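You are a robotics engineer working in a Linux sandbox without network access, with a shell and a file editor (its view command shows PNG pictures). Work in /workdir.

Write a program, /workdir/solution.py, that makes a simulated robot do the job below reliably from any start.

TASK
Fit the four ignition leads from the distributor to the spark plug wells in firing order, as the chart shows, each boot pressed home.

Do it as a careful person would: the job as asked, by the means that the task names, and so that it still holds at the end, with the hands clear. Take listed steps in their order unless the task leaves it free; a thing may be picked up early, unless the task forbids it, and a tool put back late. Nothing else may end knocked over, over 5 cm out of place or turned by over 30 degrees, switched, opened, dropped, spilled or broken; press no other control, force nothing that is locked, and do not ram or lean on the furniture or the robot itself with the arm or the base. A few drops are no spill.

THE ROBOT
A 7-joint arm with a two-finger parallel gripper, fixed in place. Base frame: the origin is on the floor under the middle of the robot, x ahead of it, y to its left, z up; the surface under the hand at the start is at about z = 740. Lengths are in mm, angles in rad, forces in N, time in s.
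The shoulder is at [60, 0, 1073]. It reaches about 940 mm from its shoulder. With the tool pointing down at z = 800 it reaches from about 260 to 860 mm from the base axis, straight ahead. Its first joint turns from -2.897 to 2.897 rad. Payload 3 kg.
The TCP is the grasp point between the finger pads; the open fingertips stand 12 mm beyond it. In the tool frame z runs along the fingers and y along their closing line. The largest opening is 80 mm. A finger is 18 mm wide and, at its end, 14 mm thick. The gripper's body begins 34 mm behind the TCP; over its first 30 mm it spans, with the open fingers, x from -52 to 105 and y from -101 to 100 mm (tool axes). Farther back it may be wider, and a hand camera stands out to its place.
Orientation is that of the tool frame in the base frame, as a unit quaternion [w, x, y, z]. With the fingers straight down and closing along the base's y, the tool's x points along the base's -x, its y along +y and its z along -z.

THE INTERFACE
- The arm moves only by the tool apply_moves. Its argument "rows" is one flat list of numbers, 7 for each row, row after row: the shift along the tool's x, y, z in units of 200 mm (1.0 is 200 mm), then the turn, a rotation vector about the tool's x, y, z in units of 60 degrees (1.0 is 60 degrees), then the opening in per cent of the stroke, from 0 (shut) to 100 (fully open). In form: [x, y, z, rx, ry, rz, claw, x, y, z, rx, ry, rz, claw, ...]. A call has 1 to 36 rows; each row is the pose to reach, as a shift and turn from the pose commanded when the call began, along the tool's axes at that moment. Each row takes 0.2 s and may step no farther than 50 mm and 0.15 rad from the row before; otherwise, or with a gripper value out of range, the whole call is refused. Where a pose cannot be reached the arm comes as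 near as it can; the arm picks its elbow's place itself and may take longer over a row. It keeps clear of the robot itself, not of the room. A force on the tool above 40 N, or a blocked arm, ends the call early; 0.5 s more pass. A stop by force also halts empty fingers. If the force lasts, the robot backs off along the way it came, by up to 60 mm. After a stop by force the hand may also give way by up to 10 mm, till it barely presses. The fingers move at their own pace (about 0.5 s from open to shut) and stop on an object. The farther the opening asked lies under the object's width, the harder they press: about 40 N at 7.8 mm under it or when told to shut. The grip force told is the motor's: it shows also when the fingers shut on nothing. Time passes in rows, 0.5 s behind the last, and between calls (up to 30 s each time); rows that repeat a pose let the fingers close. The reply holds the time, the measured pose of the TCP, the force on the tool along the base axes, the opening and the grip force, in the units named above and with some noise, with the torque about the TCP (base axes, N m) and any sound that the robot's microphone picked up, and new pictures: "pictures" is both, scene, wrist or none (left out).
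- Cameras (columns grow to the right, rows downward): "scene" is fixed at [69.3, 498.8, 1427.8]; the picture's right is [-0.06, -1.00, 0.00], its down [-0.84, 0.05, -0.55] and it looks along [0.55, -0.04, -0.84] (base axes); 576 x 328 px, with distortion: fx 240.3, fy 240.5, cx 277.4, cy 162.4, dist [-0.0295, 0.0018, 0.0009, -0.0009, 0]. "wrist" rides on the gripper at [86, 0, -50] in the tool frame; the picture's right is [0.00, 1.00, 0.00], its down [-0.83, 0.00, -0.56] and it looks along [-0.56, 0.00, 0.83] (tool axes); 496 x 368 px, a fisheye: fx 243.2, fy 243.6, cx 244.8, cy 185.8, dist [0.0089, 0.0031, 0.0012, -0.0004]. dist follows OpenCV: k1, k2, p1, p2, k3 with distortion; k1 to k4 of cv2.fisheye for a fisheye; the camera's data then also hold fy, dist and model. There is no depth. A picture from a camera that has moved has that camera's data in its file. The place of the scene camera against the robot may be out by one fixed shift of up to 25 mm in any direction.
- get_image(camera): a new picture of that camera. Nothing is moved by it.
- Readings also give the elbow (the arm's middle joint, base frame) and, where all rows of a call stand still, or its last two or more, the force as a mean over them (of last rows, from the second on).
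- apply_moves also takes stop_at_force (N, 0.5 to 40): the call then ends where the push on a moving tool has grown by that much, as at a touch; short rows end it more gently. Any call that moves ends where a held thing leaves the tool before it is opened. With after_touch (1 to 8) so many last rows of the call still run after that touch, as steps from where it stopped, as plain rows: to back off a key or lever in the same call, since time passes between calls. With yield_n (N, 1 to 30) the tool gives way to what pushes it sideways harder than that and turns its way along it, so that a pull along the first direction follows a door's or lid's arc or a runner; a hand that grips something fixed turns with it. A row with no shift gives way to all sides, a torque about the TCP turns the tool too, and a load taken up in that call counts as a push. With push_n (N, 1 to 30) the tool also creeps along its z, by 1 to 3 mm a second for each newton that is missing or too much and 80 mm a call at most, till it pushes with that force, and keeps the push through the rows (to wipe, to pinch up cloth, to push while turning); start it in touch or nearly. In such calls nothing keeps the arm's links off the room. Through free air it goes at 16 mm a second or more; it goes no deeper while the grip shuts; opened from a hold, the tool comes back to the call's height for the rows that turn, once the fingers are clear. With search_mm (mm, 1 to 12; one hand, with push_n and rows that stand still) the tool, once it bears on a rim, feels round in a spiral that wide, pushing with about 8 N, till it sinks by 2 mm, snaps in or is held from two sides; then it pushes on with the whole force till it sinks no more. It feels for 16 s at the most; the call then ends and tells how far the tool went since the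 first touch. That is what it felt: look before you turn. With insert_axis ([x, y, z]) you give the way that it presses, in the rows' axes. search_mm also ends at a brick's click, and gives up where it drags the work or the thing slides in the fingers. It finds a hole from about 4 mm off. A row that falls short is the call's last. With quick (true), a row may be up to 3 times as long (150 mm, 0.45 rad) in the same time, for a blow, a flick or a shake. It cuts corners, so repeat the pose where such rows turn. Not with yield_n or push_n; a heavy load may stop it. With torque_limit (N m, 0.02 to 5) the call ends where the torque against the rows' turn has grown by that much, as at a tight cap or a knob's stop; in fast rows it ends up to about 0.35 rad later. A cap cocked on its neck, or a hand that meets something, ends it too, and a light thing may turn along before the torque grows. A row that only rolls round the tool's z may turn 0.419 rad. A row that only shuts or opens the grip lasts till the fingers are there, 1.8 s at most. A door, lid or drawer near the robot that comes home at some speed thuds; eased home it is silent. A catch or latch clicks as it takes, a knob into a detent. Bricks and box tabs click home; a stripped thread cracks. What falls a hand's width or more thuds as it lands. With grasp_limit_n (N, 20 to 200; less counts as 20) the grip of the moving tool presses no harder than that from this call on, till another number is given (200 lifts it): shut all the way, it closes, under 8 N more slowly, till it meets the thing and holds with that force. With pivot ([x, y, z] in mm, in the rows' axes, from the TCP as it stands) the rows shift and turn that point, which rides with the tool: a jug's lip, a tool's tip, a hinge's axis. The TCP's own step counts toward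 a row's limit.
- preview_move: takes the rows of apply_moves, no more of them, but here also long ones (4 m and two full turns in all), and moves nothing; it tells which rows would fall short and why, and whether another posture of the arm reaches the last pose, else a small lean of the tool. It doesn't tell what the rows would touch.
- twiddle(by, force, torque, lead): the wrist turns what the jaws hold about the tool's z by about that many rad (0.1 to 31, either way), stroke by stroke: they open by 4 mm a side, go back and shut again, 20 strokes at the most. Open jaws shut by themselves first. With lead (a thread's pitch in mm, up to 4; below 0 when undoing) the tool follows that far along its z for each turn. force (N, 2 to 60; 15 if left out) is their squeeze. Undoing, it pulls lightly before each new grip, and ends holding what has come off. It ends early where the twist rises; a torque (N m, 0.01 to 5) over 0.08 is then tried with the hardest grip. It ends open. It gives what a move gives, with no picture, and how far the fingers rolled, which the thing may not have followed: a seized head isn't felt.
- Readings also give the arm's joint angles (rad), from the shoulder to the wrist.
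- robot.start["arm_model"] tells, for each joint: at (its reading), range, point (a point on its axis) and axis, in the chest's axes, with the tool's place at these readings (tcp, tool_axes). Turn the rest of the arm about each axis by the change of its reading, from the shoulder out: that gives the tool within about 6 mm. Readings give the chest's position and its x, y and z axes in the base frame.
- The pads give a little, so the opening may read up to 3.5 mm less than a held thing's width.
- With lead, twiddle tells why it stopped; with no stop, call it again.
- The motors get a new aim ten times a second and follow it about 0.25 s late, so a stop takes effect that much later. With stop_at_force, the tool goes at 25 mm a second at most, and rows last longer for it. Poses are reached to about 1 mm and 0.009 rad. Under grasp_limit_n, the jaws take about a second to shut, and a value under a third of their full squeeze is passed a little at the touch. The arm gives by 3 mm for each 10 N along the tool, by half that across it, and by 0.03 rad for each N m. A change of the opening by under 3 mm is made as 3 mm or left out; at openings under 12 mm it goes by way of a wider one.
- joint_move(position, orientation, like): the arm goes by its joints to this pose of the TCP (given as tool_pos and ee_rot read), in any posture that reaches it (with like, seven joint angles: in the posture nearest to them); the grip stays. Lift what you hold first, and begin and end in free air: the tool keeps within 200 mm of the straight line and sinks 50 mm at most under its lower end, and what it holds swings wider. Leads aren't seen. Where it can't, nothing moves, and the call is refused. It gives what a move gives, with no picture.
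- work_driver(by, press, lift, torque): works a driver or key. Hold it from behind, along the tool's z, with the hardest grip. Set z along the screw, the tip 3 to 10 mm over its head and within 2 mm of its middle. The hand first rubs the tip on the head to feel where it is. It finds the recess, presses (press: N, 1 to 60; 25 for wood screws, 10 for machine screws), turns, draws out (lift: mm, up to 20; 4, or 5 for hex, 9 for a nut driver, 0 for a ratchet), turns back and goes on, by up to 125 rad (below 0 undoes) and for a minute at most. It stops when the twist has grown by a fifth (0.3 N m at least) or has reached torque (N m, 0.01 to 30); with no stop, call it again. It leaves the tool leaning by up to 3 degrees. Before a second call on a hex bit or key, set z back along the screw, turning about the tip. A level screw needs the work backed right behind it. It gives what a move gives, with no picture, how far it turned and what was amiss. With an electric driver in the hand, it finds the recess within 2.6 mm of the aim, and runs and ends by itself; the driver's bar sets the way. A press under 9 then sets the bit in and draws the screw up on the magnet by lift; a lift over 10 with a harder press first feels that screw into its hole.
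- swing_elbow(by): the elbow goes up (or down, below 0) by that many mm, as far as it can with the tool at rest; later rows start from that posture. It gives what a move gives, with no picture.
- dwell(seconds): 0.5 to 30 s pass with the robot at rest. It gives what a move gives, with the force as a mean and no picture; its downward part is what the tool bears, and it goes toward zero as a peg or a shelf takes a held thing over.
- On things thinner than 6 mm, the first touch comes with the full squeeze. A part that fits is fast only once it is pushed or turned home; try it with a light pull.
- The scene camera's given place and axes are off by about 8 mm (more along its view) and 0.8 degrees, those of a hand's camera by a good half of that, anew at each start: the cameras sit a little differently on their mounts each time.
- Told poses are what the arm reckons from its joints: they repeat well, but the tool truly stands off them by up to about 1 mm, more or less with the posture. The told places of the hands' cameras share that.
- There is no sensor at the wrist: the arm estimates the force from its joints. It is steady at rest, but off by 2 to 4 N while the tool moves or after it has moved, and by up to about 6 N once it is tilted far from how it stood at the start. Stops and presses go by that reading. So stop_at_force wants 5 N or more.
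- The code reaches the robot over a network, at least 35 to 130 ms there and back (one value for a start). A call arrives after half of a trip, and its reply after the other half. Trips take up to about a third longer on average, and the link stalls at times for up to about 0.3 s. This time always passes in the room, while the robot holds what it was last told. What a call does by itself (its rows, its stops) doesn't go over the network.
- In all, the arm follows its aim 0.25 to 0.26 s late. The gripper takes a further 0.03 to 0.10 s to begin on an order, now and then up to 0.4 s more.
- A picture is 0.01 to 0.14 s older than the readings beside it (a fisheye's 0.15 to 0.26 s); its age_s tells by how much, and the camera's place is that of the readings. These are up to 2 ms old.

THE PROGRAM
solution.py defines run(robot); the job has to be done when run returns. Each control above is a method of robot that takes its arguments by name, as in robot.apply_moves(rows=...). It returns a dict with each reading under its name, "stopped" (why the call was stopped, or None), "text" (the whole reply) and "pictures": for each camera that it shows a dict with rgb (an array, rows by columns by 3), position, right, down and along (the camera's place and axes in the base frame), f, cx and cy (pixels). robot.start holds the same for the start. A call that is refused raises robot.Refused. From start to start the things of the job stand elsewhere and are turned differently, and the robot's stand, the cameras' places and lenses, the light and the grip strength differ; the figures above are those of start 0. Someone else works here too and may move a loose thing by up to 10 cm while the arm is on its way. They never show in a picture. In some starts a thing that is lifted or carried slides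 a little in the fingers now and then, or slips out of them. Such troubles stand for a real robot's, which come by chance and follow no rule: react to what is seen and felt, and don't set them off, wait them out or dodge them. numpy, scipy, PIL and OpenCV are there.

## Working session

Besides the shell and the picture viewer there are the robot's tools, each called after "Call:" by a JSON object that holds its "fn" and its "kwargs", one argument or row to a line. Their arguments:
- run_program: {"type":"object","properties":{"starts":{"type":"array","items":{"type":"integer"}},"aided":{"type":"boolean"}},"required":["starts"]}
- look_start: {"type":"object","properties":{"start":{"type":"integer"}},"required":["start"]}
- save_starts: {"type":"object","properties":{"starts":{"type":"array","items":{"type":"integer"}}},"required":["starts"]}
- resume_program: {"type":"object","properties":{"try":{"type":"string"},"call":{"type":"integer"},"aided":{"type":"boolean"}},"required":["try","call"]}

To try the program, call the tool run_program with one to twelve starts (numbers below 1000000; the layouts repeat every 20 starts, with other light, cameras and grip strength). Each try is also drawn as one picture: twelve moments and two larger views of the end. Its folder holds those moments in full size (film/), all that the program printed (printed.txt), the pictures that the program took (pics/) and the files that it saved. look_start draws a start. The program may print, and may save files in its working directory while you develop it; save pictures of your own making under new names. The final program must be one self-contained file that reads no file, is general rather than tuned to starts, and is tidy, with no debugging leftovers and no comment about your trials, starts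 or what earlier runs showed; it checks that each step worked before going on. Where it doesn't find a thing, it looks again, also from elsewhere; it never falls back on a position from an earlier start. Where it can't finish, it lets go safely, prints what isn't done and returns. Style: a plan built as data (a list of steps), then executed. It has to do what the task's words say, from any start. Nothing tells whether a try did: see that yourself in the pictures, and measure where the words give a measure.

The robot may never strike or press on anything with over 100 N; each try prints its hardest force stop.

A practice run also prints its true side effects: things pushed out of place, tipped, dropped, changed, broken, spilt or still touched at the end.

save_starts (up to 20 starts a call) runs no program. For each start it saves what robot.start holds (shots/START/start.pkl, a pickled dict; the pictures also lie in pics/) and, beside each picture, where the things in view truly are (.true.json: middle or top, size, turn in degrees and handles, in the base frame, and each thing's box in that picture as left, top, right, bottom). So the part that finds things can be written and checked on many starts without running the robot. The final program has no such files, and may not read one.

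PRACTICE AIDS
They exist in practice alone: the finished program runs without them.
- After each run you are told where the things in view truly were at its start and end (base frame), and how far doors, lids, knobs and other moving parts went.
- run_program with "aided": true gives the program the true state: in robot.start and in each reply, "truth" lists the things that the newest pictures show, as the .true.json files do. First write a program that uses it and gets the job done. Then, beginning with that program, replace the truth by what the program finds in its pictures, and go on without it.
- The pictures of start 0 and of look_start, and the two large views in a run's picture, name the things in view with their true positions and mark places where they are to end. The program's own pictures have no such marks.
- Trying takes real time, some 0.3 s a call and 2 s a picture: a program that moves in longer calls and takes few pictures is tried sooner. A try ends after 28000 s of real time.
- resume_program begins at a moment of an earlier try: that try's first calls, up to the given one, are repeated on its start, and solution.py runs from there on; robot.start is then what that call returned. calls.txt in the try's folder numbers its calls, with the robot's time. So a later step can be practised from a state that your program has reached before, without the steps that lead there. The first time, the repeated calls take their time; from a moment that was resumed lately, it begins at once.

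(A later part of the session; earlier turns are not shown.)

```bash
cd /workdir && wc -l src/*.py && cat src/a_head.py src/f_arm.py src/g_plan.py
```

```text
    99 src/a_head.py
   129 src/b_view.py
   187 src/c_engine.py
   359 src/d_leads.py
   134 src/e_room.py
   207 src/f_arm.py
   431 src/g_plan.py
    59 src/g_touch.py
   214 src/h1_hand.py
   172 src/h2_scout.py
   168 src/i_job.py
  2159 total
"""Fit four ignition leads between the distributor and the spark plug wells.

Lengths are in mm and angles in rad, in the robot's base frame unless a name says otherwise.
The engine frame has its origin on the valve cover midway between the wells; u runs from
well 1 to well 4 and v toward the distributor.
"""
from collections import Counter
from collections.abc import Callable
from contextlib import suppress
from dataclasses import dataclass, field, replace
from functools import cached_property, partial
from itertools import permutations, product

import cv2
import numpy as np
from scipy import ndimage
from scipy.optimize import least_squares
from scipy.spatial import cKDTree
from scipy.spatial.transform import Rotation

DEG = np.pi / 180
UP = np.array([0.0, 0.0, 1.0])

TABLE_Z = 740.0
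TABLE_COLOUR = np.array([86.0, 100.0, 77.0])
COVER_HEIGHT = 70.0
WELLS = np.array([[u, 0.0, 0.0] for u in (-123, -41, 41, 123)])
TOWERS = np.array([[20, 98, 26.4], [-20, 98, 26.4], [-20, 138, 26.4], [20, 138, 26.4]])  # clockwise
CHART_LEAN = 28 * DEG
CHART_TOWERS = np.array([[26, 148], [-26, 148], [-26, 200], [26, 200]])  # across and up its face, clockwise


class Trouble(Exception):
    """A step did not work."""


# ---------------------------------------------------------------- geometry

def unit(v):
    v = np.asarray(v, float)
    return v / np.maximum(np.linalg.norm(v, axis=-1, keepdims=True), 1e-12)


def norm(v):
    return np.linalg.norm(v, axis=-1)


def wrap(angle):
    return (angle + np.pi) % (2 * np.pi) - np.pi


def level(azimuth):
    """The level unit vector with this azimuth."""
    return np.stack([np.cos(azimuth), np.sin(azimuth), np.zeros_like(azimuth)], -1)


def azimuth_of(v):
    return np.arctan2(v[..., 1], v[..., 0])


def turn(rotvec):
    return Rotation.from_rotvec(rotvec).as_matrix()


def rotvec_of(matrix):
    return Rotation.from_matrix(matrix).as_rotvec()


def swing(a, b):
    """The rotation vector of the shortest turn that takes direction a to direction b."""
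    axis = np.cross(a, b)
    return unit(axis) * np.arctan2(norm(axis), np.sum(a * b, -1))[..., None]


def across(axis):
    """Two unit vectors at right angles to this axis and to each other."""
    first = unit(np.cross(axis, np.where(np.abs(axis[..., 2:]) < 0.9, UP, [1.0, 0, 0])))
    return first, np.cross(axis, first)


def lean(heading, tilt):
    """Tool axes with the fingers tilted from straight down toward the heading, the camera behind."""
    z = np.sin(tilt) * level(heading) - np.cos(tilt) * UP
    x = -np.cos(tilt) * level(heading) - np.sin(tilt) * UP
    return np.stack([x, np.cross(z, x), z], -1)


def lattice(*ticks):
    """All combinations of these coordinates, one in each row."""
    return np.stack(np.meshgrid(*ticks, indexing="ij"), -1).reshape(-1, len(ticks)).astype(float)


def span(low, high, step):
    return np.linspace(low, high, int(round((high - low) / step)) + 1)


def ramp(x, zero, one):
    return np.clip((x - zero) / (one - zero), 0, 1)


# ---------------------------------------------------------------- the arm

STANCES = np.array([(0, 0)] + [(side * swivel, -side * roll) for swivel, roll in (
    (1.2, 0.8), (1.15, 2.3), (0.6, 0.4), (0.3, 1.8), (1.7, 1.0), (2.1, 1.2)) for side in (1, -1)])  # joints 3 and 5


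class Kinematics:
    """The arm's joints, for sorting out many poses at once."""

    def __init__(self, start):
        model, chest = start["arm_model"], np.array(start["chest position"])
        self.home = np.array(model["at"])
        self.low, self.high = np.array(model["range"]).T
        self.points, self.axes = np.array(model["point"]) + chest, unit(model["axis"])
        self.tcp, self.tool_axes = np.array(model["tcp"]) + chest, np.array(model["tool_axes"]).T
        self.shoulder = self.points[0]
        self.mast = np.array([-157, 150 * np.sign(start["pictures"]["scene"]["position"][1])])

    def forward(self, joints):
        rotation, shift = np.tile(np.eye(3), (len(joints), 1, 1)), np.zeros((len(joints), 3))
        points, axes = [], []
        for point, axis, angle in zip(self.points, self.axes, (joints - self.home).T[..., None, None]):
            points.append(rotation @ point + shift)
            axes.append(rotation @ axis)
            skew = np.cross(np.eye(3), axis)
            rotation = rotation @ (np.eye(3) + np.sin(angle) * skew + (1 - np.cos(angle)) * (skew @ skew))
            shift = points[-1] - rotation @ point
        return rotation @ self.tcp + shift, rotation @ self.tool_axes, np.stack(points, 1), np.stack(axes, 1)

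    def solve(self, places, axes, joints, rounds=30):
        """The joint angles for these poses that lie nearest to the given ones, and what error is left."""
        for _ in range(rounds):
            tcp, tool_axes, points, hinges = self.forward(joints)
            twist = np.cross(tool_axes, axes, axis=-2).sum(2) / 2
            cosine = (np.sum(tool_axes * axes, (1, 2)) - 1) / 2
            error = np.hstack([(places - tcp) / 300, unit(twist) * np.arctan2(norm(twist), cosine)[:, None]])
            lever = np.concatenate([np.cross(hinges, tcp[:, None] - points) / 300, hinges], 2)
            step = lever @ np.linalg.solve(lever.transpose(0, 2, 1) @ lever + 1e-3 * np.eye(6), error[..., None])
            joints = np.clip(joints + step[..., 0] / np.maximum(1, np.abs(step).max(1) / 0.4), self.low, self.high)
        return joints, norm(error)

    def ease(self, joints, error):
        """How far postures are from the joints' ends, a straight wrist or arm, a low elbow and the camera's mast."""
        to_ends = np.minimum(joints - self.low, self.high - joints).min(1)
        elbow = self.forward(joints)[2][:, 3]
        room = np.min([to_ends, np.abs(joints[:, 5]), joints[:, 3] - 0.55, (elbow[:, 2] - self.shoulder[2] + 40) / 250,
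                       (norm(elbow[:, :2] - self.mast) - 110) / 200], 0)
        return np.where(error < 0.01, np.minimum(room, 0.5), -1)

    def trail(self, places, axes, joints):
        """The least ease on each path (a row of poses) when it is begun in these postures."""
        ease = 1
        for knot in range(places.shape[1]):
            joints, error = self.solve(places[:, knot], axes[:, knot], joints, rounds=3)
            ease = np.minimum(ease, self.ease(joints, error))
        return ease

    def postures(self, places, axes, stances=STANCES):
        """For each path, the best posture to begin it in and its least ease on the way."""
        count = len(stances)
        swivel, roll = np.tile(stances, (len(places), 1)).T
        places, axes = np.repeat(places, count, 0), np.repeat(axes, count, 0)
        seeds = np.tile([0, 0, 0, 2.1, 0, 0.9, 0], (len(places), 1))
        seeds[:, 0], seeds[:, 1] = azimuth_of(places[:, 0] - self.shoulder) - swivel, 0.2 + 0.5 * np.abs(swivel)
        seeds[:, 2], seeds[:, 4] = swivel, roll
        left = self.forward(seeds)[1].transpose(0, 2, 1) @ axes[:, 0]
        middle = (self.low[6] + self.high[6]) / 2
        seeds[:, 6] = middle + wrap(np.arctan2(left[:, 1, 0] - left[:, 0, 1], left[:, 0, 0] + left[:, 1, 1]) - middle)
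        first, _ = self.solve(places[:, 0], axes[:, 0], np.clip(seeds, self.low, self.high))
        ease = self.trail(places, axes, first)
        best = (np.minimum(ease, 0.35) - 0.04 * np.abs(swivel) - 0.02 * np.abs(roll)).reshape(-1, count).argmax(1)
        best += np.arange(0, len(ease), count)
        return first[best], ease[best]

    def stops(self, start, goal):
        """Postures on the straight way between two, so close that the tool neither dips nor bulges much between them."""
        places = self.forward(np.linspace(start, goal, 13))[0]
        dip, bulge = places[[0, -1], 2].min() - places[:, 2].min(), norm(places - np.linspace(places[0], places[-1], 13)).max()
        if dip < 25 and bulge < 120 and np.abs((goal - start) * [1, 1, 1, 1, 0.7, 1, 0.35]).max() < 1.2:
            return [goal]
        return self.stops(start, (start + goal) / 2) + self.stops((start + goal) / 2, goal)

    def polar(self, places, axes):
        """Poses as bearing, reach and height round the shoulder, heading off the bearing, and tilt."""
        offset = places - self.shoulder
        bearing = azimuth_of(offset)
        heading = azimuth_of(-(turn(swing(axes[..., 2], -UP)) @ axes)[..., 0])
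        tilt = rotvec_of(lean(heading, 0).transpose(0, 2, 1) @ axes)
        return np.column_stack([bearing, norm(offset[:, :2]), places[:, 2],
                                wrap(heading - bearing - np.pi / 4) + np.pi / 4, tilt])

    def arc(self, start, goal, shares):
        """Poses at these shares of a way that goes round the shoulder and keeps the wrist within its turn."""
        first, last = self.polar(np.array([start[0], goal[0]]), np.array([start[1], goal[1]]))
        way = first + np.outer(shares, last - first)
        places = self.shoulder * [1, 1, 0] + way[:, 1:2] * level(way[:, 0]) + way[:, 2:3] * UP
        return list(zip(places, lean(way[:, 0] + way[:, 3], 0) @ turn(way[:, 4:])))


class Arm:
    """The robot's controls. A pose is a pair: the TCP's place and the tool's axes as columns."""

    def __init__(self, robot):
        self.robot, self.reading = robot, robot.start
        self.kinematics = Kinematics(robot.start)
        self.opening = 80.0
        self.mount, self.gains = np.zeros(7), np.ones(3)  # corrections for the wrist camera
        self.heard = Counter()  # how many boots have snapped home and popped out so far

    @property
    def pose(self):
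        w, x, y, z = self.reading["ee_rot"]
        return np.array(self.reading["tool_pos"], float), Rotation.from_quat([x, y, z, w]).as_matrix()

    @property
    def force(self):
        return np.array(self.reading.get("mean force", self.reading["contact_force"]), float)

    @property
    def joints(self):
        return np.array(self.reading["joint angles"], float)

    @property
    def width(self):
        return self.reading["gripper_width"]

    @property
    def holding(self):
        return self.opening == 0 and self.width > 2

    def listen(self, reply):
        self.heard.update(sound for sound in ("snap", "pop") if sound in reply["text"])
        return reply

    def offsets(self, path):
        """The shifts and turns, along the tool's axes, from the present pose to those of a path."""
        place, axes = self.pose
        offsets = [np.zeros(6)]
        for goal, goal_axes in path:
            short = rotvec_of(axes.T @ goal_axes)
            rotvec = min((short, short - 2 * np.pi * unit(short)), key=lambda r: norm(r - offsets[-1][3:]))
            offsets.append(np.concatenate([(goal - place) @ axes, rotvec]))
        return np.array(offsets)

    def rows(self, offsets):
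        scaled = np.column_stack([offsets / np.repeat([200, np.pi / 3], 3), np.full(len(offsets), self.opening / 0.8)])
        return scaled.ravel().tolist()

    def can_follow(self, path):
        offsets = self.offsets(path)[1:]
        offsets = offsets[np.unique(np.linspace(0, len(offsets) - 1, 36).round().astype(int))]
        try:
            reply = self.robot.preview_move(rows=self.rows(offsets))
        except self.robot.Refused as refusal:
            note("preview refused", refusal)  # DEV
            return False
        if "would fall short" in reply: note("preview", reply["text"][:200])  # DEV
        return "would fall short" not in reply

    def follow(self, path, step=40.0, swivel=0.13, rest=0, **options):
        """Go through these poses by at most step and swivel in a row; False if a touch ended it."""
        while True:
            knots, rows, owners = self.offsets(path), [], []
            for index, (start, goal) in enumerate(zip(knots, knots[1:])):
                change = goal - start
                count = int(np.ceil(max(norm(change[:3]) / step, norm(change[3:]) / swivel, 1)))
                rows += list(np.linspace(start, goal, count + 1)[1:])
                owners += [index] * count
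            room = 36 - rest
            rows = rows[:room]
            self.reading = self.listen(self.robot.apply_moves(rows=self.rows(np.array(rows + rows[-1:] * rest)), **options))
            note_move(self, path)  # DEV
            if self.reading["stopped"]:
                return False
            if len(owners) <= room:
                return True
            path = path[owners[room]:]

    def travel(self, path, **options):
        """Follow a path through free air to its end."""
        if not self.follow(path, **options):
            raise Trouble(f"the arm was stopped: {self.reading['stopped']}")
        if norm(self.pose[0] - path[-1][0]) > 25:
            raise Trouble("the arm fell short")

    def swing_to(self, pose, joints):
        """Go by the joints to a pose, in this posture."""
        x, y, z, w = Rotation.from_matrix(pose[1]).as_quat().tolist()
        self.reading = self.listen(self.robot.joint_move(position=pose[0].tolist(), orientation=[w, x, y, z], like=joints.tolist()))
        note_move(self, [pose])  # DEV
        if self.reading["stopped"]:
            raise Trouble(f"the arm was stopped: {self.reading['stopped']}")

    def set_jaws(self, opening):
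        self.opening = opening
        self.follow([self.pose], rest=2)

    def photo(self, camera="wrist"):
        reply = self.listen(self.robot.get_image(camera=camera))
        picture = reply["pictures"][camera]
        note_picture(self, camera, picture, reply)  # DEV
        if camera == "scene":
            return View(picture)
        picture = dict(picture, rgb=(picture["rgb"] * self.gains).astype(np.float32))
        return View(picture, self.pose, hand_outline(self.pose, self.width)).remount(self.mount)


# ---------------------------------------------------------------- planning moves

HIGH = 375.0  # a height of the TCP over the table that clears the chart and the fitted leads
LANE = 465.0  # and one at which a carried lead clears them, too
GRIP_BACK = 19.0  # the fingers take a boot this far behind its shoulder
APPROACH = 60.0  # how far the open hand comes in on the table
SHORT_APPROACH = 32.0  # and among the arched cables
LEAST_PLAY = 7.0  # the open jaws are at least this much wider than what they take
WELL_ANGLES = (40, 45, -70, -80)  # between fingers and boot: holds that suit both the table and the wells
LIFT_ANGLES = (90, -90, 70, -70, 55, 110, -110, -125, -140)
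STANDING_ANGLES = {50: 0, 40: 3, 60: 2, 30: 30, -40: 25, -50: 15, -60: 10, -75: 10}  # and their prices


def stacked(paths):
    return np.array([[pose[0] for pose in path] for path in paths]), np.array([[pose[1] for pose in path] for path in paths])


def held_boot(kind, angle, offset):
    """A boot in the tool frame: at an angle to the fingers, its axis this far toward their tips."""
< truncated lines 340-549 >
...ames, lattice((-45, 0, 45), span(-30, 190, 44), [0]))
        hand_area = placed(frames, lattice((-105, 0, 105), span(-20, 140, 40), [45]))
        others = np.minimum(room.boot_distance()(lead_area), room.cable_distance()(lead_area))
        cost = (np.abs(norm((spots - shoulder)[:, :2]) - 500) / 8 + 8 * np.abs(cases[:, 2]) + norm((spots - start)[:, :2]) / 20
                + shortfall(room.table_margin(lead_area).min(1), 45) + shortfall(others, 25).sum(1) / 8
                + shortfall(room.solid_distance(hand_area).min(1), 20)
                + shortfall(room.engine_distance(lead_area).min(1), 20) / 2)
        for index in np.argsort(cost)[:30]:
            places, axes = poses_round(held, Boot(held.kind, spots[index], -level(frames[index, 3])), 90)
            upper = (axes @ hand_side(held.axis))[:, 2].argmax()
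            end = Option(held, (places[upper], axes[upper]), cost[index])
            beside = end.pose[0] + 70 * UP + sweep * end.pose[1][:, 1], end.pose[1]
            path = self.through(self.in_lane(end.pose), self.aloft(end.pose), beside, end.hover)
            moves.append(Move(held, path + [end.pose], end.cost))
        return self.workable(moves)

    def standing_places(self, seat):
        """Places on the cover where a lead's free boot can stand beside this seat, and the cost of each."""
        room = self.room
        local = lattice(span(-140, 140, 4), span(-28, 28, 4), [0])
        spots = room.engine.world(local)
        apart = norm((spots - seat.shoulder)[:, :2])
        column = spots[:, None] + span(30, 180, 30)[:, None] * UP
        others = ball_distance([boot.balls() for key, boot in room.seats.items() if room.is_home(*key)])
        cost = (shortfall(apart, 51) + shortfall(56, apart) + 0.7 * shortfall(others(spots + 20 * UP), 29)
                + 0.15 * shortfall(room.cable_distance()(column), 20).sum(1) + 0.1 * np.abs(local[:, 1])
                + 0.3 * shortfall(norm(local[:, None] - WELLS).min(1), 14) + 0.6 * shortfall(16, np.abs(local[:, 1])))
        return spots[cost < cost.min() + 25], cost[cost < cost.min() + 25]

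    def landings(self, number, holds, lead):
        """Ways to seat a lead's plug boot, each with a place for the other boot, which hangs beside it.

        The nearer that side is to the lead's tower, the less the cable is twisted in the end.
        A boot that huddles against the plug boot can only be taken from its own side.
        """
        seat, tower = (self.room.seats[number, kind] for kind in (PLUG, PIN))
        spots, costs = self.standing_places(seat)
        approaches = np.array([(azimuth_of(-way.pose[1][:, 2]), way.cost) for way in self.seatings(seat, holds_at(PLUG, [50]))] or [(0, 0)])
        options = []
        for seating in self.seatings(seat, holds):
            hang = hang_of(seating.held, lead.side)
            beside, huddled = azimuth_of(np.array([hang, hang - 35 * hand_side(seating.held.axis)]) @ seating.pose[1].T)
            cost = (costs + 30 * shortfall(0.05, np.abs(wrap(azimuth_of(spots - seat.shoulder) - beside)))
                    + 6 * abs(wrap(azimuth_of(tower.shoulder - seat.shoulder) - beside))
                    + lead.huddling * np.min(approaches[:, 1] + 60 * shortfall(0.2, np.abs(wrap(approaches[:, 0] - huddled)))))
            options.append((replace(seating, cost=seating.cost + cost.min()), spots[cost.argmin()]))
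        return sorted(options, key=lambda pair: pair[0].cost)

    def deliveries(self, number, holds, lead, up=UP):
        """Moves that bring a lifted plug boot to its well, and set its other boot down beside it on the way.

        The lead is given as it lay, and up as the side it was taken from. A bent one is tilted to hang as usual.
        """
        moves = []
        for seating, spot in self.landings(number, holds, lead):
            held, axes = seating.held, seating.pose[1]
            if sum(move.held is held for move in moves) < 20:
                usual = unit(0.3 * loop_side(held, lead.side) - held.axis)
                toward_hand = hand_side(held.axis)
                tilted = axes @ turn(swing(lead.bulk(up) @ [held.axis, np.cross(held.axis, toward_hand), toward_hand], usual))
                over = spot - axes @ hang_of(held, lead.side) - tilted @ held.tip
                before = over + 45 * axes @ toward_hand
                descent = at_height(before, self.room.table + HIGH), before + 150 * UP, over + 90 * UP, over + 12 * UP
                start, down = self.in_lane((before, axes))
                for first, price in ((down, 0), (tilted, 6)):
                    path = self.through((start, first), *((place, tilted) for place in descent), seating.hover)
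                    moves.append(Move(held, path + [seating.pose], seating.cost + price, landing=spot))
        return self.workable(moves)

    def well_holds(self, number, lead):
        """The holds in which a loose lead's plug boot can go into this well, each with its price."""
        moves = self.deliveries(number, holds_at(PLUG, WELL_ANGLES), lead) if PLUG in lead.boots else []
        return {move.held: move.cost - moves[0].cost + 8 * (move.held.axis[0] < 0) for move in reversed(moves)}

    def liftings(self, lead, well_holds):
        """Moves that lift a loose lead, the best first: in a hold for the well or, at a price, in any other."""
        moves = self.pickups(lead, lead.boots[PLUG], well_holds) if well_holds else []
        for boot in [*lead.boots.values(), *lead.cable_pieces()]:
            price = {PLUG: 35, PIN: 50, CABLE: 80}[boot.kind]
            if all(move.cost > price + 10 for move in moves):
                moves += self.pickups(lead, boot, {held: price + 5 * abs(held.axis[2]) for held in holds_at(boot.kind, LIFT_ANGLES)})
        return sorted(moves, key=lambda move: move.cost)

    def tethered_paths(self, grasp, seating, anchor, sweep, upright):
        """Ways of a boot to its seat, each with a price: round its anchor by this sweep, as high as its cable lets it."""
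        (start, start_axes), (end, end_axes) = grasp.pose, seating.pose
        top = 55 + max([end[2]] + [lead.line[:, 2].max() for lead in self.room.leads if anchor not in lead.boots.values()])
        first, chord = ((place - anchor.tail) * [1, 1, 0] for place in (start, end))
        for detour, beyond in product((0, 70, -70), (0, 45)):
            via = 0.7 * chord + detour * unit(np.cross(UP, chord))
            angles = azimuth_of(first) + span(0.25, 0.75, 0.25) * (sweep + wrap(azimuth_of(via) - azimuth_of(chord)))
            track = np.array([first, *max(norm(first), 60) * level(angles), via, chord + beyond * end_axes @ hand_side(grasp.held.axis)])
            progress = np.cumsum(np.append(0, norm(np.diff(track, axis=0)) / 100 + np.abs(wrap(np.diff(azimuth_of(track))))))
            rises = np.minimum(235 * np.sqrt(np.maximum(1 - (norm(track) / 275) ** 2, 0.07)), top - anchor.tail[2])
            turns = [turn(upright * swing(axes[:, 2], -UP)) @ axes
                     for _, axes in self.kinematics.arc(grasp.pose, seating.pose, progress / progress[-1])]
            way = self.through(grasp.pose, (start + 40 * UP, start_axes), *zip(anchor.tail + track + rises[:, None] * UP, turns),
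                               (seating.hover[0] + 20 * UP, end_axes), seating.hover)
            yield way + [seating.pose], (abs(detour) + beyond) / 25 + 2 * upright

    def winding(self, options, anchor):
        """For each option: the wrist's heading, and how far round from straight ahead the cable's fixed end lies."""
        places, axes = (array[:, 0] for array in stacked([[option.pose] for option in options]))
        bearing, _, _, heading = self.kinematics.polar(places, axes).T[:4]
        facing = bearing + heading + np.pi * (options[0].held.axis[0] < 0)
        return facing, wrap(azimuth_of(anchor.tail - places) - facing)

    def pairings(self, grasps, seatings, anchor):
        """The best pairs of a grasp and a seating in one hold, each with its cost and its sweep round the anchor.

        It costs more where the cable has to go round the hand or is left twisted.
        """
        (facing, aside), (end_facing, end_aside) = self.winding(grasps, anchor), self.winding(seatings, anchor)
        sweep = wrap((end_facing + end_aside)[None] - (facing + aside)[:, None])
        sweep = np.array([sweep, sweep - 2 * np.pi * np.sign(sweep)])
        spin = end_facing[None] - facing[:, None]
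        cost = (np.add.outer([option.cost for option in grasps], [option.cost for option in seatings])
                + 25 * (shortfall(1.7, np.abs(aside))[:, None] + shortfall(1.5, np.abs(aside[:, None] + sweep - spin)))
                + 4 * np.abs(spin) + 2 * np.abs(sweep))
        return [(cost[way, i, j], grasps[i], seatings[j], sweep[way, i, j]) for way, i, j in np.argwhere(cost < cost.min() + 40)]

    def transfers(self, lead, boot, seat, anchor):
        """Moves that take a boot to its seat while the lead's other boot, the anchor, is seated."""
        holds = standing_holds(boot.kind)
        grasps = self.grasps(lead, boot, holds)
        seatings = self.seatings(seat, {grasp.held: None for grasp in grasps}, lead, boot)
        note("   options", len(grasps), min([g.cost for g in grasps] + [999]), len(seatings), min([g.cost for g in seatings] + [999]))  # DEV
        pairs = []
        for held in holds:
            starts, ends = ([option for option in options if option.held is held] for options in (grasps, seatings))
            chosen = []
            for pair in sorted(self.pairings(starts, ends, anchor), key=lambda pair: pair[0]) if starts and ends else ():
                if len(chosen) < 10 and not any(pair[1].is_like(other[1]) and pair[2].is_like(other[2]) for other in chosen):
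                    chosen.append(pair)
            pairs += chosen
        boots, cables = self.room.boot_distance(but=boot), self.room.cable_distance(but=lead)
        moves = []
        for (cost, grasp, end, sweep), upright in product(sorted(pairs, key=lambda pair: pair[0])[:60], (0, 1)):
            parts = np.concatenate([*hand_balls(2 * boot.kind.radius), grasp.held.balls()])
            ways = []
            for path, price in self.tethered_paths(grasp, end, anchor, sweep, upright):
                places, axes = (array[0] for array in stacked([path[1:-1]]))
                price += sum(weight * shortfall(clearance(distance, places, axes, parts), 3).sum()
                             for distance, weight in ((boots, 3), (cables, 0.2)))
                ways.append((path, cost + price))
            moves.append(Move(grasp.held, *min(ways, key=lambda way: way[1]), self.way_down(grasp, 40 if upright else 130), grasp.opening))
        return self.workable(moves)

    def pressings(self, lead, boot, seat):
        """Moves that take a boot that stands in its seat's mouth and press it down."""
        grasps = sorted(self.grasps(lead, boot, standing_holds(boot.kind)), key=lambda grasp: grasp.cost)[:60]
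        return self.workable([Move(grasp.held, [grasp.pose, aligned(grasp.pose[1], grasp.held, seat)], grasp.cost,
                                   self.way_down(grasp, 60), grasp.opening) for grasp in grasps])

    def route_gap(self, route):
        """The least gap between anything and the hand, its load or the forearm, on straight ways between postures."""
        joints = np.concatenate([np.linspace(a, b, 4 + int(np.abs(b - a).max() / 0.04)) for a, b in zip(route, route[1:])])
        places, axes, points, _ = self.kinematics.forward(joints)
        distance = self.room.any_distance()
        hand = np.concatenate(hand_balls(self.arm.opening))
        to_column = norm((carried(places, axes, hand) - self.kinematics.shoulder)[..., :2]) - hand[:, 3] - 110
        to_load = min(places[:, 2].min() - self.room.table - HIGH + 50, 15 + distance(places - 190 * UP).min() / 4)
        return min(clearance(distance, places, axes, hand).min(), to_column.min(), to_load if self.arm.holding else np.inf,
                   distance(np.linspace(points[:, 3], points[:, 5], 5)).min() - 75,
                   norm(points[:, 3, :2] - self.kinematics.mast).min() - 90)

    def routes(self, goal):
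        """Ways through free air to a posture, as lists of postures, the best first."""
        kinematics, start = self.kinematics, self.arm.joints
        ends = np.array([start, goal])
        places, axes, _, _ = kinematics.forward(ends)
        bearing, reach, _, heading = kinematics.polar(places, axes).T[:4]
        above = kinematics.shoulder * [1, 1, 0] + np.clip(reach, 400, 660)[:, None] * level(bearing)
        above[:, 2] = np.maximum(places[:, 2], self.room.table + HIGH)
        raised = kinematics.solve(above, axes, ends)[0]
        plain = kinematics.postures(above[:, None] + 30 * UP, lean(bearing + np.clip(heading, -1.6, 3.1), 0)[:, None], STANCES[:1])[0]
        routes = [[goal], [raised[1], goal], [raised[0], goal], [*raised, goal], [raised[0], *plain, raised[1], goal]]
        way = stacked([kinematics.arc(*zip(above, axes), (0.25, 0.5, 0.75))])
        between, error = kinematics.solve(way[0][0], way[1][0], np.linspace(*raised, 5)[1:-1])
        if kinematics.ease(between, error).min() > 0.05:
            routes.append([raised[0], *between, raised[1], goal])
        wanted = min(30, self.route_gap([start, start]) - 2, self.route_gap([goal, goal]) - 2)
        return sorted(routes, key=lambda route: shortfall(self.route_gap([start] + route), wanted) + 0.1 * len(route))

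    def viewpoints(self, target, eye, axes=None):
        """Poses, each with its posture, that show a target from as near to this eye point as may be."""
        bearing = azimuth_of(eye - self.kinematics.shoulder)
        angles = lattice(span(-100, 180, 20) * DEG, span(-50, 30, 10) * DEG) if axes is None else np.zeros((1, 2))
        axes = lean(bearing + angles[:, 0], angles[:, 1:]) if axes is None else axes[None]
        shifts = lattice((0, -50, -100, -160, -230, 60, 130), (0, 40, 90, 150, -50)) @ np.array([level(bearing), UP])
        eyes, axes = np.repeat(eye + shifts, len(axes), 0), np.tile(axes, (len(shifts), 1, 1))
        places = eyes - axes @ CAMERA_PLACE
        askew = np.arccos(np.clip(np.sum(unit(target - eyes) * (axes @ CAMERA_SIGHT), 1), -1, 1))
        cost = np.add.outer(norm(shifts) / 100, np.abs(angles + [0, 0.3]) @ [0.2, 0.2]).ravel() + 3 * askew ** 2
        cost += shortfall(clearance(self.room.any_distance(), places, axes, np.concatenate(hand_balls(80))), 25)
        cost += shortfall(norm((places - 150 * axes[..., 2] - self.kinematics.shoulder)[:, :2]), 290) / 20
        for batch in np.array_split(np.argsort(cost), 1 + len(cost) // 60):
            joints, ease = self.kinematics.postures(places[batch, None], axes[batch, None], STANCES[:3])
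            for index, posture in zip(batch[ease > 0.15], joints[ease > 0.15]):
                if cost[index] < 8:
                    yield (places[index], axes[index]), posture
```

```bash
cd /workdir && cat src/h1_hand.py src/g_touch.py
```

```text
# ---------------------------------------------------------------- handling

PRESS_FORCE = 28.0
SNAG_FORCE = 10.0
ARM_GIVE = 0.2  # mm for each newton


class Hand:
    """Carries out planned moves, and feels boots into their seats."""

    def __init__(self, arm, room):
        self.arm, self.room, self.planner = arm, room, Planner(arm, room)
        self.held = held_boot(PLUG, np.pi / 2, 0)  # the boot last taken, in the tool frame
        self.random = np.random.default_rng(0)
        self.repeating = False
        self.engaged = False  # whether the fingers are down at a boot

    def variation(self, count):
        """Random numbers by which a repeated attempt differs from the first."""
        return self.random.normal(size=count) * self.repeating

    def reach(self, pose, joints):
        """Go through free air to a pose, in this posture."""
        arm = self.arm
        for skip in (0, 0, 1, 2):
            route = [arm.joints] + self.planner.routes(joints)[skip]
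            stops = np.concatenate([arm.kinematics.stops(start, goal) for start, goal in zip(route, route[1:])])
            poses = list(zip(*arm.kinematics.forward(stops)[:2]))[:-1] + [pose]
            with suppress(arm.robot.Refused):
                for stop, posture in zip(poses, stops):
                    arm.swing_to(stop, posture)
                return
            note("   refused", posture)  # DEV
            self.draw_in()
        raise Trouble("the arm found no way")

    def draw_in(self):
        """Draw the hand in toward the robot and raise the elbow: from there most ways are open."""
        arm, shoulder = self.arm, self.arm.kinematics.shoulder
        place, axes = self.planner.aloft(arm.pose)
        near = at_height(shoulder + 430 * level(azimuth_of(place - shoulder)), place[2] + 40)
        arm.follow(self.planner.through(arm.pose, (place, axes), (near, axes)), step=25)
        with suppress(arm.robot.Refused):
            arm.reading = arm.listen(arm.robot.swing_elbow(by=300))

    def begin(self, moves):
        """Go to the start of the best of these moves that the arm can go through, and give that move."""
        costs = np.array([move.cost for move in moves]) + 4 * self.variation(len(moves))
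        for index in np.argsort(costs)[:6]:
            note_plan(self, moves[index])  # DEV
            self.reach(moves[index].poses[0], moves[index].joints)
            if self.arm.can_follow(moves[index].poses):
                return moves[index]
        raise Trouble("the arm has no way to do it")

    def take(self, moves, loose=False):
        """Begin one of these moves and close the fingers on its boot; gives that move."""
        arm = self.arm
        arm.set_jaws(36)
        move = self.begin(moves)
        grasp = move.path[0]
        boot = move.held.out_of(grasp)
        self.held, self.engaged = move.held, True
        if len(move.way_in) > 1:
            arm.travel(move.way_in[:-1], step=20, swivel=0.1)
            arm.follow(move.way_in[-1:], step=5, rest=1, stop_at_force=12)
        if loose and boot.kind is not CABLE:
            match = Sight([arm.photo()], self.room.engine).boot_match(boot.kind, boot.row[None])[0]
            note("   ready", match)  # DEV
            if match < 0.3:
                raise Trouble(f"the {boot.kind.name} is no longer where it was")
        self.room.missed.append(grasp)
        arm.set_jaws(move.opening)
        arm.follow([grasp], step=4, stop_at_force=12)
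        arm.photo()  # DEV
        if norm(arm.pose[0] - grasp[0]) > 5:
            raise Trouble("something is in the fingers' way")
        arm.set_jaws(0)
        if not boot.kind.radius - 1 < arm.width < 2 * boot.kind.radius + 1.5:
            arm.set_jaws(move.opening)
            raise Trouble(f"the fingers did not close on the {boot.kind.name} alone")
        self.room.missed.clear()
        self.held = boot.into(arm.pose)
        self.held.shoulder[1], self.held.axis = 0, unit(self.held.axis * [1, 0, 1])
        return move

    def carry(self, path):
        self.arm.travel(path, step=20, swivel=0.1, rest=2)
        if not self.arm.holding:
            raise Trouble("the lead slipped out of the fingers")

    def dab(self, seat, axes, aside=0):
        """Lower the held boot's tip into a seat's mouth, or so far beside it; False if it meets something."""
        arm = self.arm
        home, axes = aligned(axes, self.held, seat)
        rim = home + seat.kind.tip_length * UP + aside * axes[:, 1]
        rise = max(seat.shoulder[2] + (12 if aside else 3.5) - self.held.out_of(arm.pose).tip[2], 0)
        above = arm.pose[0] + rise * UP
        free = arm.follow([(above, arm.pose[1]), (at_height(rim, max(above[2], rim[2] + 3.5)), axes), (rim - DAB_DEPTH * UP, axes)],
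                          step=2, swivel=0.04, stop_at_force=10)
        if not arm.holding:
            raise Trouble("the lead slipped out of the fingers")
        return free

    def find_mouth(self, seat):
        """Dab where the seat's mouth most likely is, and learn from each touch, till the tip sinks in.

        Now and then a dab beside the mouth tells whether the boot has slid along the fingers.
        """
        arm, hunch, axes = self.arm, Hunch(self.held, seat), self.arm.pose[1]
        arm.photo(); note_truth("held", self.held.out_of(arm.pose))  # DEV
        for count in range(24):
            aside = seat.kind.tip_radius + 3.5 if count % 10 == 2 else 0
            free = self.dab(seat, axes, aside)
            note("  try", (hunch.held.out_of(arm.pose).tip - seat.shoulder) @ np.array([np.cross(axes[:, 1], UP), axes[:, 1], UP]).T)  # DEV
            if not aside and (free or self.held.out_of(arm.pose).tip[2] < seat.shoulder[2] - 6):
                return
            if not free:
                hunch.learn(arm.pose)
                self.held = hunch.best()
        raise Trouble("the boot found no way in")

    def press(self, seat, axes, wobble):
        """Press the held boot down, rocking it by this angle so that it doesn't jam; gives the height left."""
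        arm = self.arm
        home, axes = aligned(axes, self.held, seat)
        pivot, phases = seat.at(0.3 * seat.kind.tip_length), np.arange(34)[:, None] * 60 * DEG
        rocks = turn(wobble * (np.sin(phases) * axes[:, 1] + np.cos(phases) * np.cross(axes[:, 1], UP) / 2))
        rises = np.linspace(arm.pose[0][2] - home[2] - 2, -10, len(rocks))[:, None]
        places = pivot + np.einsum("nij,nj->ni", rocks, home + np.maximum(rises, 0) * UP - pivot)
        free = clearance(self.room.solid_distance, places, rocks @ axes, hand_balls(0)[1]) > 1.5
        places += np.minimum(rises, 0) * UP - 2 * axes[2, 2] * axes[:, 2] * [1, 1, 0]  # the arm gives most along the tool
        if free.any():
            arm.follow(list(zip(places[free], rocks[free] @ axes)), step=10, stop_at_force=PRESS_FORCE)
        note("  press", self.held.out_of(arm.pose).shoulder - seat.shoulder, arm.heard["snap"], arm.force)  # DEV
        return arm.pose[0][2] - home[2]

    def press_home(self, seat, hold):
        """Press an entered boot till it snaps; True if it does. One that jams is let loose to right itself."""
        arm, snaps, axes = self.arm, self.arm.heard["snap"], self.arm.pose[1]
        for count, wobble in enumerate((1.5, 3, 2, 4.5, 3)):
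            left = self.press(seat, axes, wobble * DEG)
            if arm.force[2] > 8:
                arm.follow([(arm.pose[0] + ARM_GIVE * arm.force, arm.pose[1])])
            if arm.heard["snap"] == snaps and (count or left < -2):
                arm.set_jaws(2 * seat.kind.radius + 5)
                self.held, standing = hold, seat.raised(np.clip(left, 5, seat.kind.tip_length))
                arm.follow([aligned(axes, hold, standing)], step=3, swivel=0.05, stop_at_force=10)
                arm.set_jaws(0)
            if arm.heard["snap"] > snaps or not arm.holding:
                break
        return arm.heard["snap"] > snaps

    def is_open(self, path):
        """Whether the arm can follow this path without the hand's body meeting anything solid."""
        places, axes = (array[0] for array in stacked([path]))
        return clearance(self.room.solid_distance, places, axes, hand_balls(0)[1]).min() > 2 and self.arm.can_follow(path)

    def ways_up(self, shift):
        """Ways out of the cables for the open hand that begin with this shift, the steepest first."""
        planner, (place, axes) = self.planner, self.arm.pose
        for share, rise in ((1, 130), (1, 50), (1, 0), (0.6, 0), (0, 0)):
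            start = place + share * shift
            yield planner.through((start, axes), (start + rise * UP, axes), planner.aloft((start, axes)))
        inward = unit(self.arm.kinematics.shoulder - place)
        for length, way in product((150, 60), unit([UP - axes[:, 2], UP, inward - axes[:, 2], UP + inward])):
            yield [(place + length * way, axes)]

    def let_go(self):
        """Open the fingers and rise clear of the cables. If one holds the hand, go back and try beside."""
        arm = self.arm
        arm.set_jaws(max(arm.opening, 2 * self.held.kind.radius + 8))
        place, axes = arm.pose
        start = place + SHORT_APPROACH * axes @ way_out(self.held)
        for aside in np.array([(0, 0, 0), (0, 0, -70), (0, 70, -40), (0, -70, -40), (-90, 0, 0)]) @ axes.T:
            path = next(filter(self.is_open, self.ways_up(start + aside - arm.pose[0])), None)
            if not path or arm.follow(path, step=10, swivel=0.1, stop_at_force=SNAG_FORCE):
                break
            note("  NB snag", arm.force)  # DEV
            passed = np.argmin([norm(pose[0] - arm.pose[0]) for pose in path])
            arm.follow(path[:passed][:1:-1] + [(start + 25 * UP, axes)], step=10, swivel=0.1, stop_at_force=25)
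        self.engaged = False

    def set_down(self, pose):
        """Lower the held boot to this pose, or till just before it touches."""
        if not self.arm.follow([pose], step=4, stop_at_force=8):
            self.arm.follow([(self.arm.pose[0] + 4 * UP, self.arm.pose[1])])

    def hoist(self):
        """Lift the held lead clear of everything."""
        arm, planner, table = self.arm, self.planner, self.room.table
        place, axes = arm.pose
        if place[2] < table + HIGH - 10:
            self.carry(planner.through(arm.pose, (at_height(place, max(place[2], table + 200)), axes), planner.aloft(arm.pose)))
        place, axes = arm.pose
        paths = [planner.through(arm.pose, (at_height(place, table + height), axes), planner.in_lane(arm.pose)) for height in (LANE, HIGH)]
        self.carry(next(filter(arm.can_follow, paths), [arm.pose]))

    def lay_down(self, sweep=0):
        """Lay the held lead on a free part of the table."""
        self.hoist()
        move = self.begin(self.planner.layings(self.held, self.arm.pose[0], sweep))
        self.carry(move.path[:-1])
        self.set_down(move.path[-1])
        self.let_go()

    def put_back(self, move):
        """Take the held boot back along a move to where it was picked up."""
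        place, axes = self.arm.pose
        passed = 1 + np.argmin([norm(pose[0] - place) for pose in move.path[1:-1]])
        self.carry([(place + 15 * UP, axes)] + move.path[passed:0:-1])
        self.set_down(move.path[0])


# ---------------------------------------------------------------- feeling for a seat's mouth

PLAY = 0.7  # between a tip and the wall of its hole
ROUNDING = 3.0  # the radius of a tip's edge
DAB_DEPTH = 9.0


def bell(x):
    """A bell curve with long tails."""
    return (1 + x * x / 3) ** -2


def sinking(kind, offsets, slopes):
    """How far the middle of a tip sinks under a hole's rim, so far off its middle and leaning so along x."""
    hole, flat = kind.tip_radius + PLAY, kind.tip_radius - ROUNDING
    rim = hole * level(span(0, 345, 15) * DEG)[:, :2] - offsets[:, None]
    beyond = norm(rim) - kind.tip_radius
    edge = ROUNDING - np.sqrt(ROUNDING ** 2 - np.clip(beyond + ROUNDING, 0, ROUNDING) ** 2)
    wall = np.maximum(beyond, 0) / np.maximum(slopes[:, None] * unit(rim)[..., 0], 0.02)
    on_face = np.hypot(offsets[:, 0] + flat * np.sign(slopes), offsets[:, 1]) > hole
    on_rim = (edge + wall - rim[..., 0] * slopes[:, None]).min(1)
    return np.where(on_face, -flat * np.abs(slopes), np.minimum(on_rim, DAB_DEPTH))


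class Hunch:
    """The odds of how a boot truly sits in the hand: its tip ahead, aside and along, and its lean."""

    def __init__(self, held, seat):
        self.held, self.seat = held, seat
        self.directions = np.array([-hand_side(held.axis), [0, 1, 0]])
        self.ticks = span(-18, 18, 0.3), span(-3.6, 3.6, 0.3), span(-21, 21, 3) * DEG, span(-7, 14, 0.35)
        ahead, aside, leaning, along = np.meshgrid(*self.ticks, indexing="ij", sparse=True)
        lever = GRIP_BACK + held.kind.tip_length
        slide = along + lever * leaning ** 2 / 2
        self.odds = ((bell(leaning / 0.03) + 0.05 * bell(leaning / 0.15)) * bell((ahead + lever * leaning) / 1.5)
                     * bell(aside / 0.6) * (bell(slide / 1.2) + 0.02 * bell(slide / 8)))

    def best(self):
        """The boot in the tool frame as it most likely sits."""
        odds = ndimage.gaussian_filter(self.odds, (1.5, 1.5, 0, 0))
        row, column = np.unravel_index(odds.sum((2, 3)).argmax(), odds.shape[:2])
        leaning = np.average(self.ticks[2], weights=odds[row, column].sum(1))
        along = np.average(self.ticks[3], weights=odds[row, column].sum(0))
        tip = self.held.tip + np.array([self.ticks[0][row], self.ticks[1][column]]) @ self.directions + along * self.held.axis
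        axis = unit(self.held.axis - np.tan(leaning) * self.directions[0])
        return Boot(self.held.kind, tip - self.held.kind.tip_length * axis, axis)

    def learn(self, pose):
        """Take in that the tip met something with the hand in this pose."""
        boot, directions = self.held.out_of(pose), self.directions @ pose[1].T
        flat = unit(directions * [1, 1, 0])
        cases = lattice(*self.ticks[:3])
        tips = boot.tip + cases[:, :2] @ directions - self.seat.shoulder
        sunk = sinking(boot.kind, tips @ flat.T, np.tan(cases[:, 2] - np.arcsin(boot.axis @ flat[0])))[:, None]
        spread = 0.2 + 0.15 * np.maximum(sunk, 0)
        self.odds *= (bell((tips[:, 2:] - self.ticks[3] + sunk) / spread) / spread + 0.002).reshape(self.odds.shape)
        self.odds /= self.odds.sum()
```

```bash
cd /workdir && cat src/i_job.py
```

```text
# ---------------------------------------------------------------- the job

ATTEMPTS = 12


class Job:
    def __init__(self, robot):
        self.arm, self.room = Arm(robot), Room()
        self.hand = Hand(self.arm, self.room)
        self.scout, self.planner = Scout(self.hand), self.hand.planner
        self.put_down = None  # how to be rid of what is held, should its step fail

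    def fetch(self, number):
        """Lift a loose lead by its plug boot in a hold for this well; one that lies badly is laid out first."""
        room, hand, planner = self.room, self.hand, self.planner
        self.put_down = hand.lay_down
        for choosy in (True, True, False):
            views = self.scout.survey_table()
            holds = {lead: {} if choosy and not lead.is_relaxed else planner.well_holds(number, lead) for lead in room.loose}
            choices = [(lead, move) for lead in room.loose for move in planner.liftings(lead, holds[lead])[:1]]
            note("  choices", [(round(move.cost), round(room.burial(lead))) for lead, move in choices])  # DEV
            if not choices:
                raise Trouble("no lead can be taken")
            lead, move = min(choices, key=lambda choice: choice[1].cost + room.burial(choice[0]) - 45 * choice[0].huddling)
            self.scout.study(lead, move.path[0][0], views)
            move = hand.take(planner.liftings(lead, holds[lead]), loose=True)
            room.loose.remove(lead)
            hand.carry(move.path[1:])
            place, axes = move.path[0]
            if move.held in holds[lead]:
                hand.hoist()
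                return lead, axes @ hand_side(move.held.axis)
            self.arm.photo("scene"); note_hang(self.arm)  # DEV
            hand.lay_down(sweep=50 * np.sign((lead.line.mean(0) - place) @ axes[:, 1]) * (move.held.kind is CABLE))
        raise Trouble("no lead comes to lie well")

    def bring_lead(self, number):
        """Put a loose lead's plug boot into its well, with the other boot standing on the cover beside it."""
        hand, seat = self.hand, self.room.seats[number, PLUG]
        lead, up = self.fetch(number)
        move = hand.begin(self.planner.deliveries(number, [hand.held], lead, up))
        note("  landing", self.room.engine.local(move.landing))  # DEV
        hand.carry(move.path[:-1])
        hand.find_mouth(seat)
        self.room.fitted[number] = Lead({PIN: Boot(PIN, move.landing + PIN.tip_length * UP, -UP)}, None)
        self.finish(number, PLUG, move)

    def move_free_end(self, number, kind):
        """Take the free boot of a lead whose other boot is seated, and put it into its seat."""
        hand, lead, seat = self.hand, self.room.fitted[number], self.room.seats[number, kind]
        boot, anchor = lead.boots.get(kind), lead.boots[other_kind(kind)]
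        moves = self.planner.transfers(lead, boot, seat, anchor) if boot and lead.grasps[kind] < 4 else []
        if not moves or moves[0].cost > (200 if boot.tip[2] > self.room.engine.origin[2] - 5 else 80):
            return self.take_out(number, anchor)
        lead.grasps[kind] += 1
        move = hand.take(moves)
        self.put_down = partial(hand.put_back, move)
        hand.carry(move.path[1:-1])
        self.arm.photo("scene")  # DEV
        hand.find_mouth(seat)
        self.finish(number, kind, move)

    def take_out(self, number, anchor):
        """Pull a lead whose free end can't be got at out of its seat, and lay it out on the table anew."""
        hand = self.hand
        self.put_down = None
        place, axes = hand.take(self.planner.pickups(self.room.fitted[number], anchor, standing_holds(anchor.kind))).path[0]
        self.arm.travel([(place + (anchor.kind.tip_length + 5) * UP, axes)], step=3)
        del self.room.fitted[number]
        self.put_down = hand.lay_down
        hand.lay_down()

    def press_again(self, number):
        """Press those boots of a lead that stand in their seats but are not home."""
        room, lead = self.room, self.room.fitted[number]
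        for kind, boot in lead.boots.items():
            if room.is_entered(number, kind) and not room.is_home(number, kind):
                lead.grasps[kind] += 1
                self.finish(number, kind, self.hand.take(self.planner.pressings(lead, boot, room.seats[number, kind])))

    def finish(self, number, kind, move):
        """Press the held boot, which has entered its seat, home and let it go."""
        lead, seat = self.room.fitted[number], self.room.seats[number, kind]
        self.put_down = None
        if not self.room.is_entered(number, kind):
            lead.line = arch(seat, lead.boots[other_kind(kind)])
        lead.boots[kind] = seat.raised(HOME_WITHIN)
        if self.hand.press_home(seat, move.held):
            lead.boots[kind] = seat
        self.hand.let_go()

    def seat_boot(self, number, kind):
        """See to it that one boot of the lead with this number is home."""
        room = self.room
        if number in room.fitted or self.arm.heard["pop"] > self.scout.pops:
            self.scout.watch_leads()
        if number not in room.fitted:
            self.bring_lead(number)
        elif room.is_entered(number, kind) or not room.is_home(number, other_kind(kind)):
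            self.press_again(number)
        else:
            self.move_free_end(number, kind)
        if not room.is_home(number, kind):
            raise Trouble("the boot is not home yet")

    def check_boots(self):
        self.scout.watch_leads()
        for key in self.room.seats:
            if not self.room.is_home(*key):
                self.seat_boot(*key)
                raise Trouble("a boot had come loose")

    def stand_clear(self):
        kinematics = self.arm.kinematics
        bearing = azimuth_of(self.room.engine.origin - kinematics.shoulder)
        pose = at_height(kinematics.shoulder + 380 * level(bearing), self.room.table + HIGH + 60), lean(bearing, 0)
        self.hand.reach(pose, kinematics.postures(*stacked([[pose]]))[0][0])

    def recover(self):
        """Put down what is held and get the fingers clear."""
        with suppress(Trouble, self.arm.robot.Refused):
            if self.arm.holding and self.put_down:
                self.put_down()
        with suppress(Trouble, self.arm.robot.Refused):
            if self.hand.engaged:
                self.hand.let_go()

    def attempt(self, step):
        """Carry out a step, again and a little differently where it goes wrong; True if it worked."""
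        for count in range(ATTEMPTS):
            self.hand.repeating = count > 0
            TAG[0] = step.goal; note("STEP", step.goal, count, self.arm.reading["t"])  # DEV
            try:
                step.action(*step.arguments)
                return True
            except (Trouble, self.arm.robot.Refused) as trouble:
                print(f"{step.goal}: {trouble}")
                note("  TROUBLE", trouble); self.arm.photo(); self.arm.photo("scene")  # DEV
                self.recover()
        return False


@dataclass
class Step:
    goal: str
    action: Callable
    arguments: tuple = ()


def make_plan(job):
    plan = [Step("find the engine", job.scout.find_engine),
            Step("measure the wells and towers", job.scout.measure_engine),
            Step("read the chart", job.scout.read_wiring)]
    for number, ordinal in enumerate(("first", "second", "third", "fourth")):
        plan += [Step(f"seat the {ordinal} lead's {kind.name}", job.seat_boot, (number, kind)) for kind in (PLUG, PIN)]
    return plan + [Step("check all boots", job.check_boots), Step("stand clear", job.stand_clear)]


def run(robot):
    job = Job(robot)
    plan = make_plan(job)
    for index, step in enumerate(plan):
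        if not job.attempt(step):
            print("Not done:", "; ".join(left.goal for left in plan[index:]))
            return
    print("All four leads are fitted.")
```

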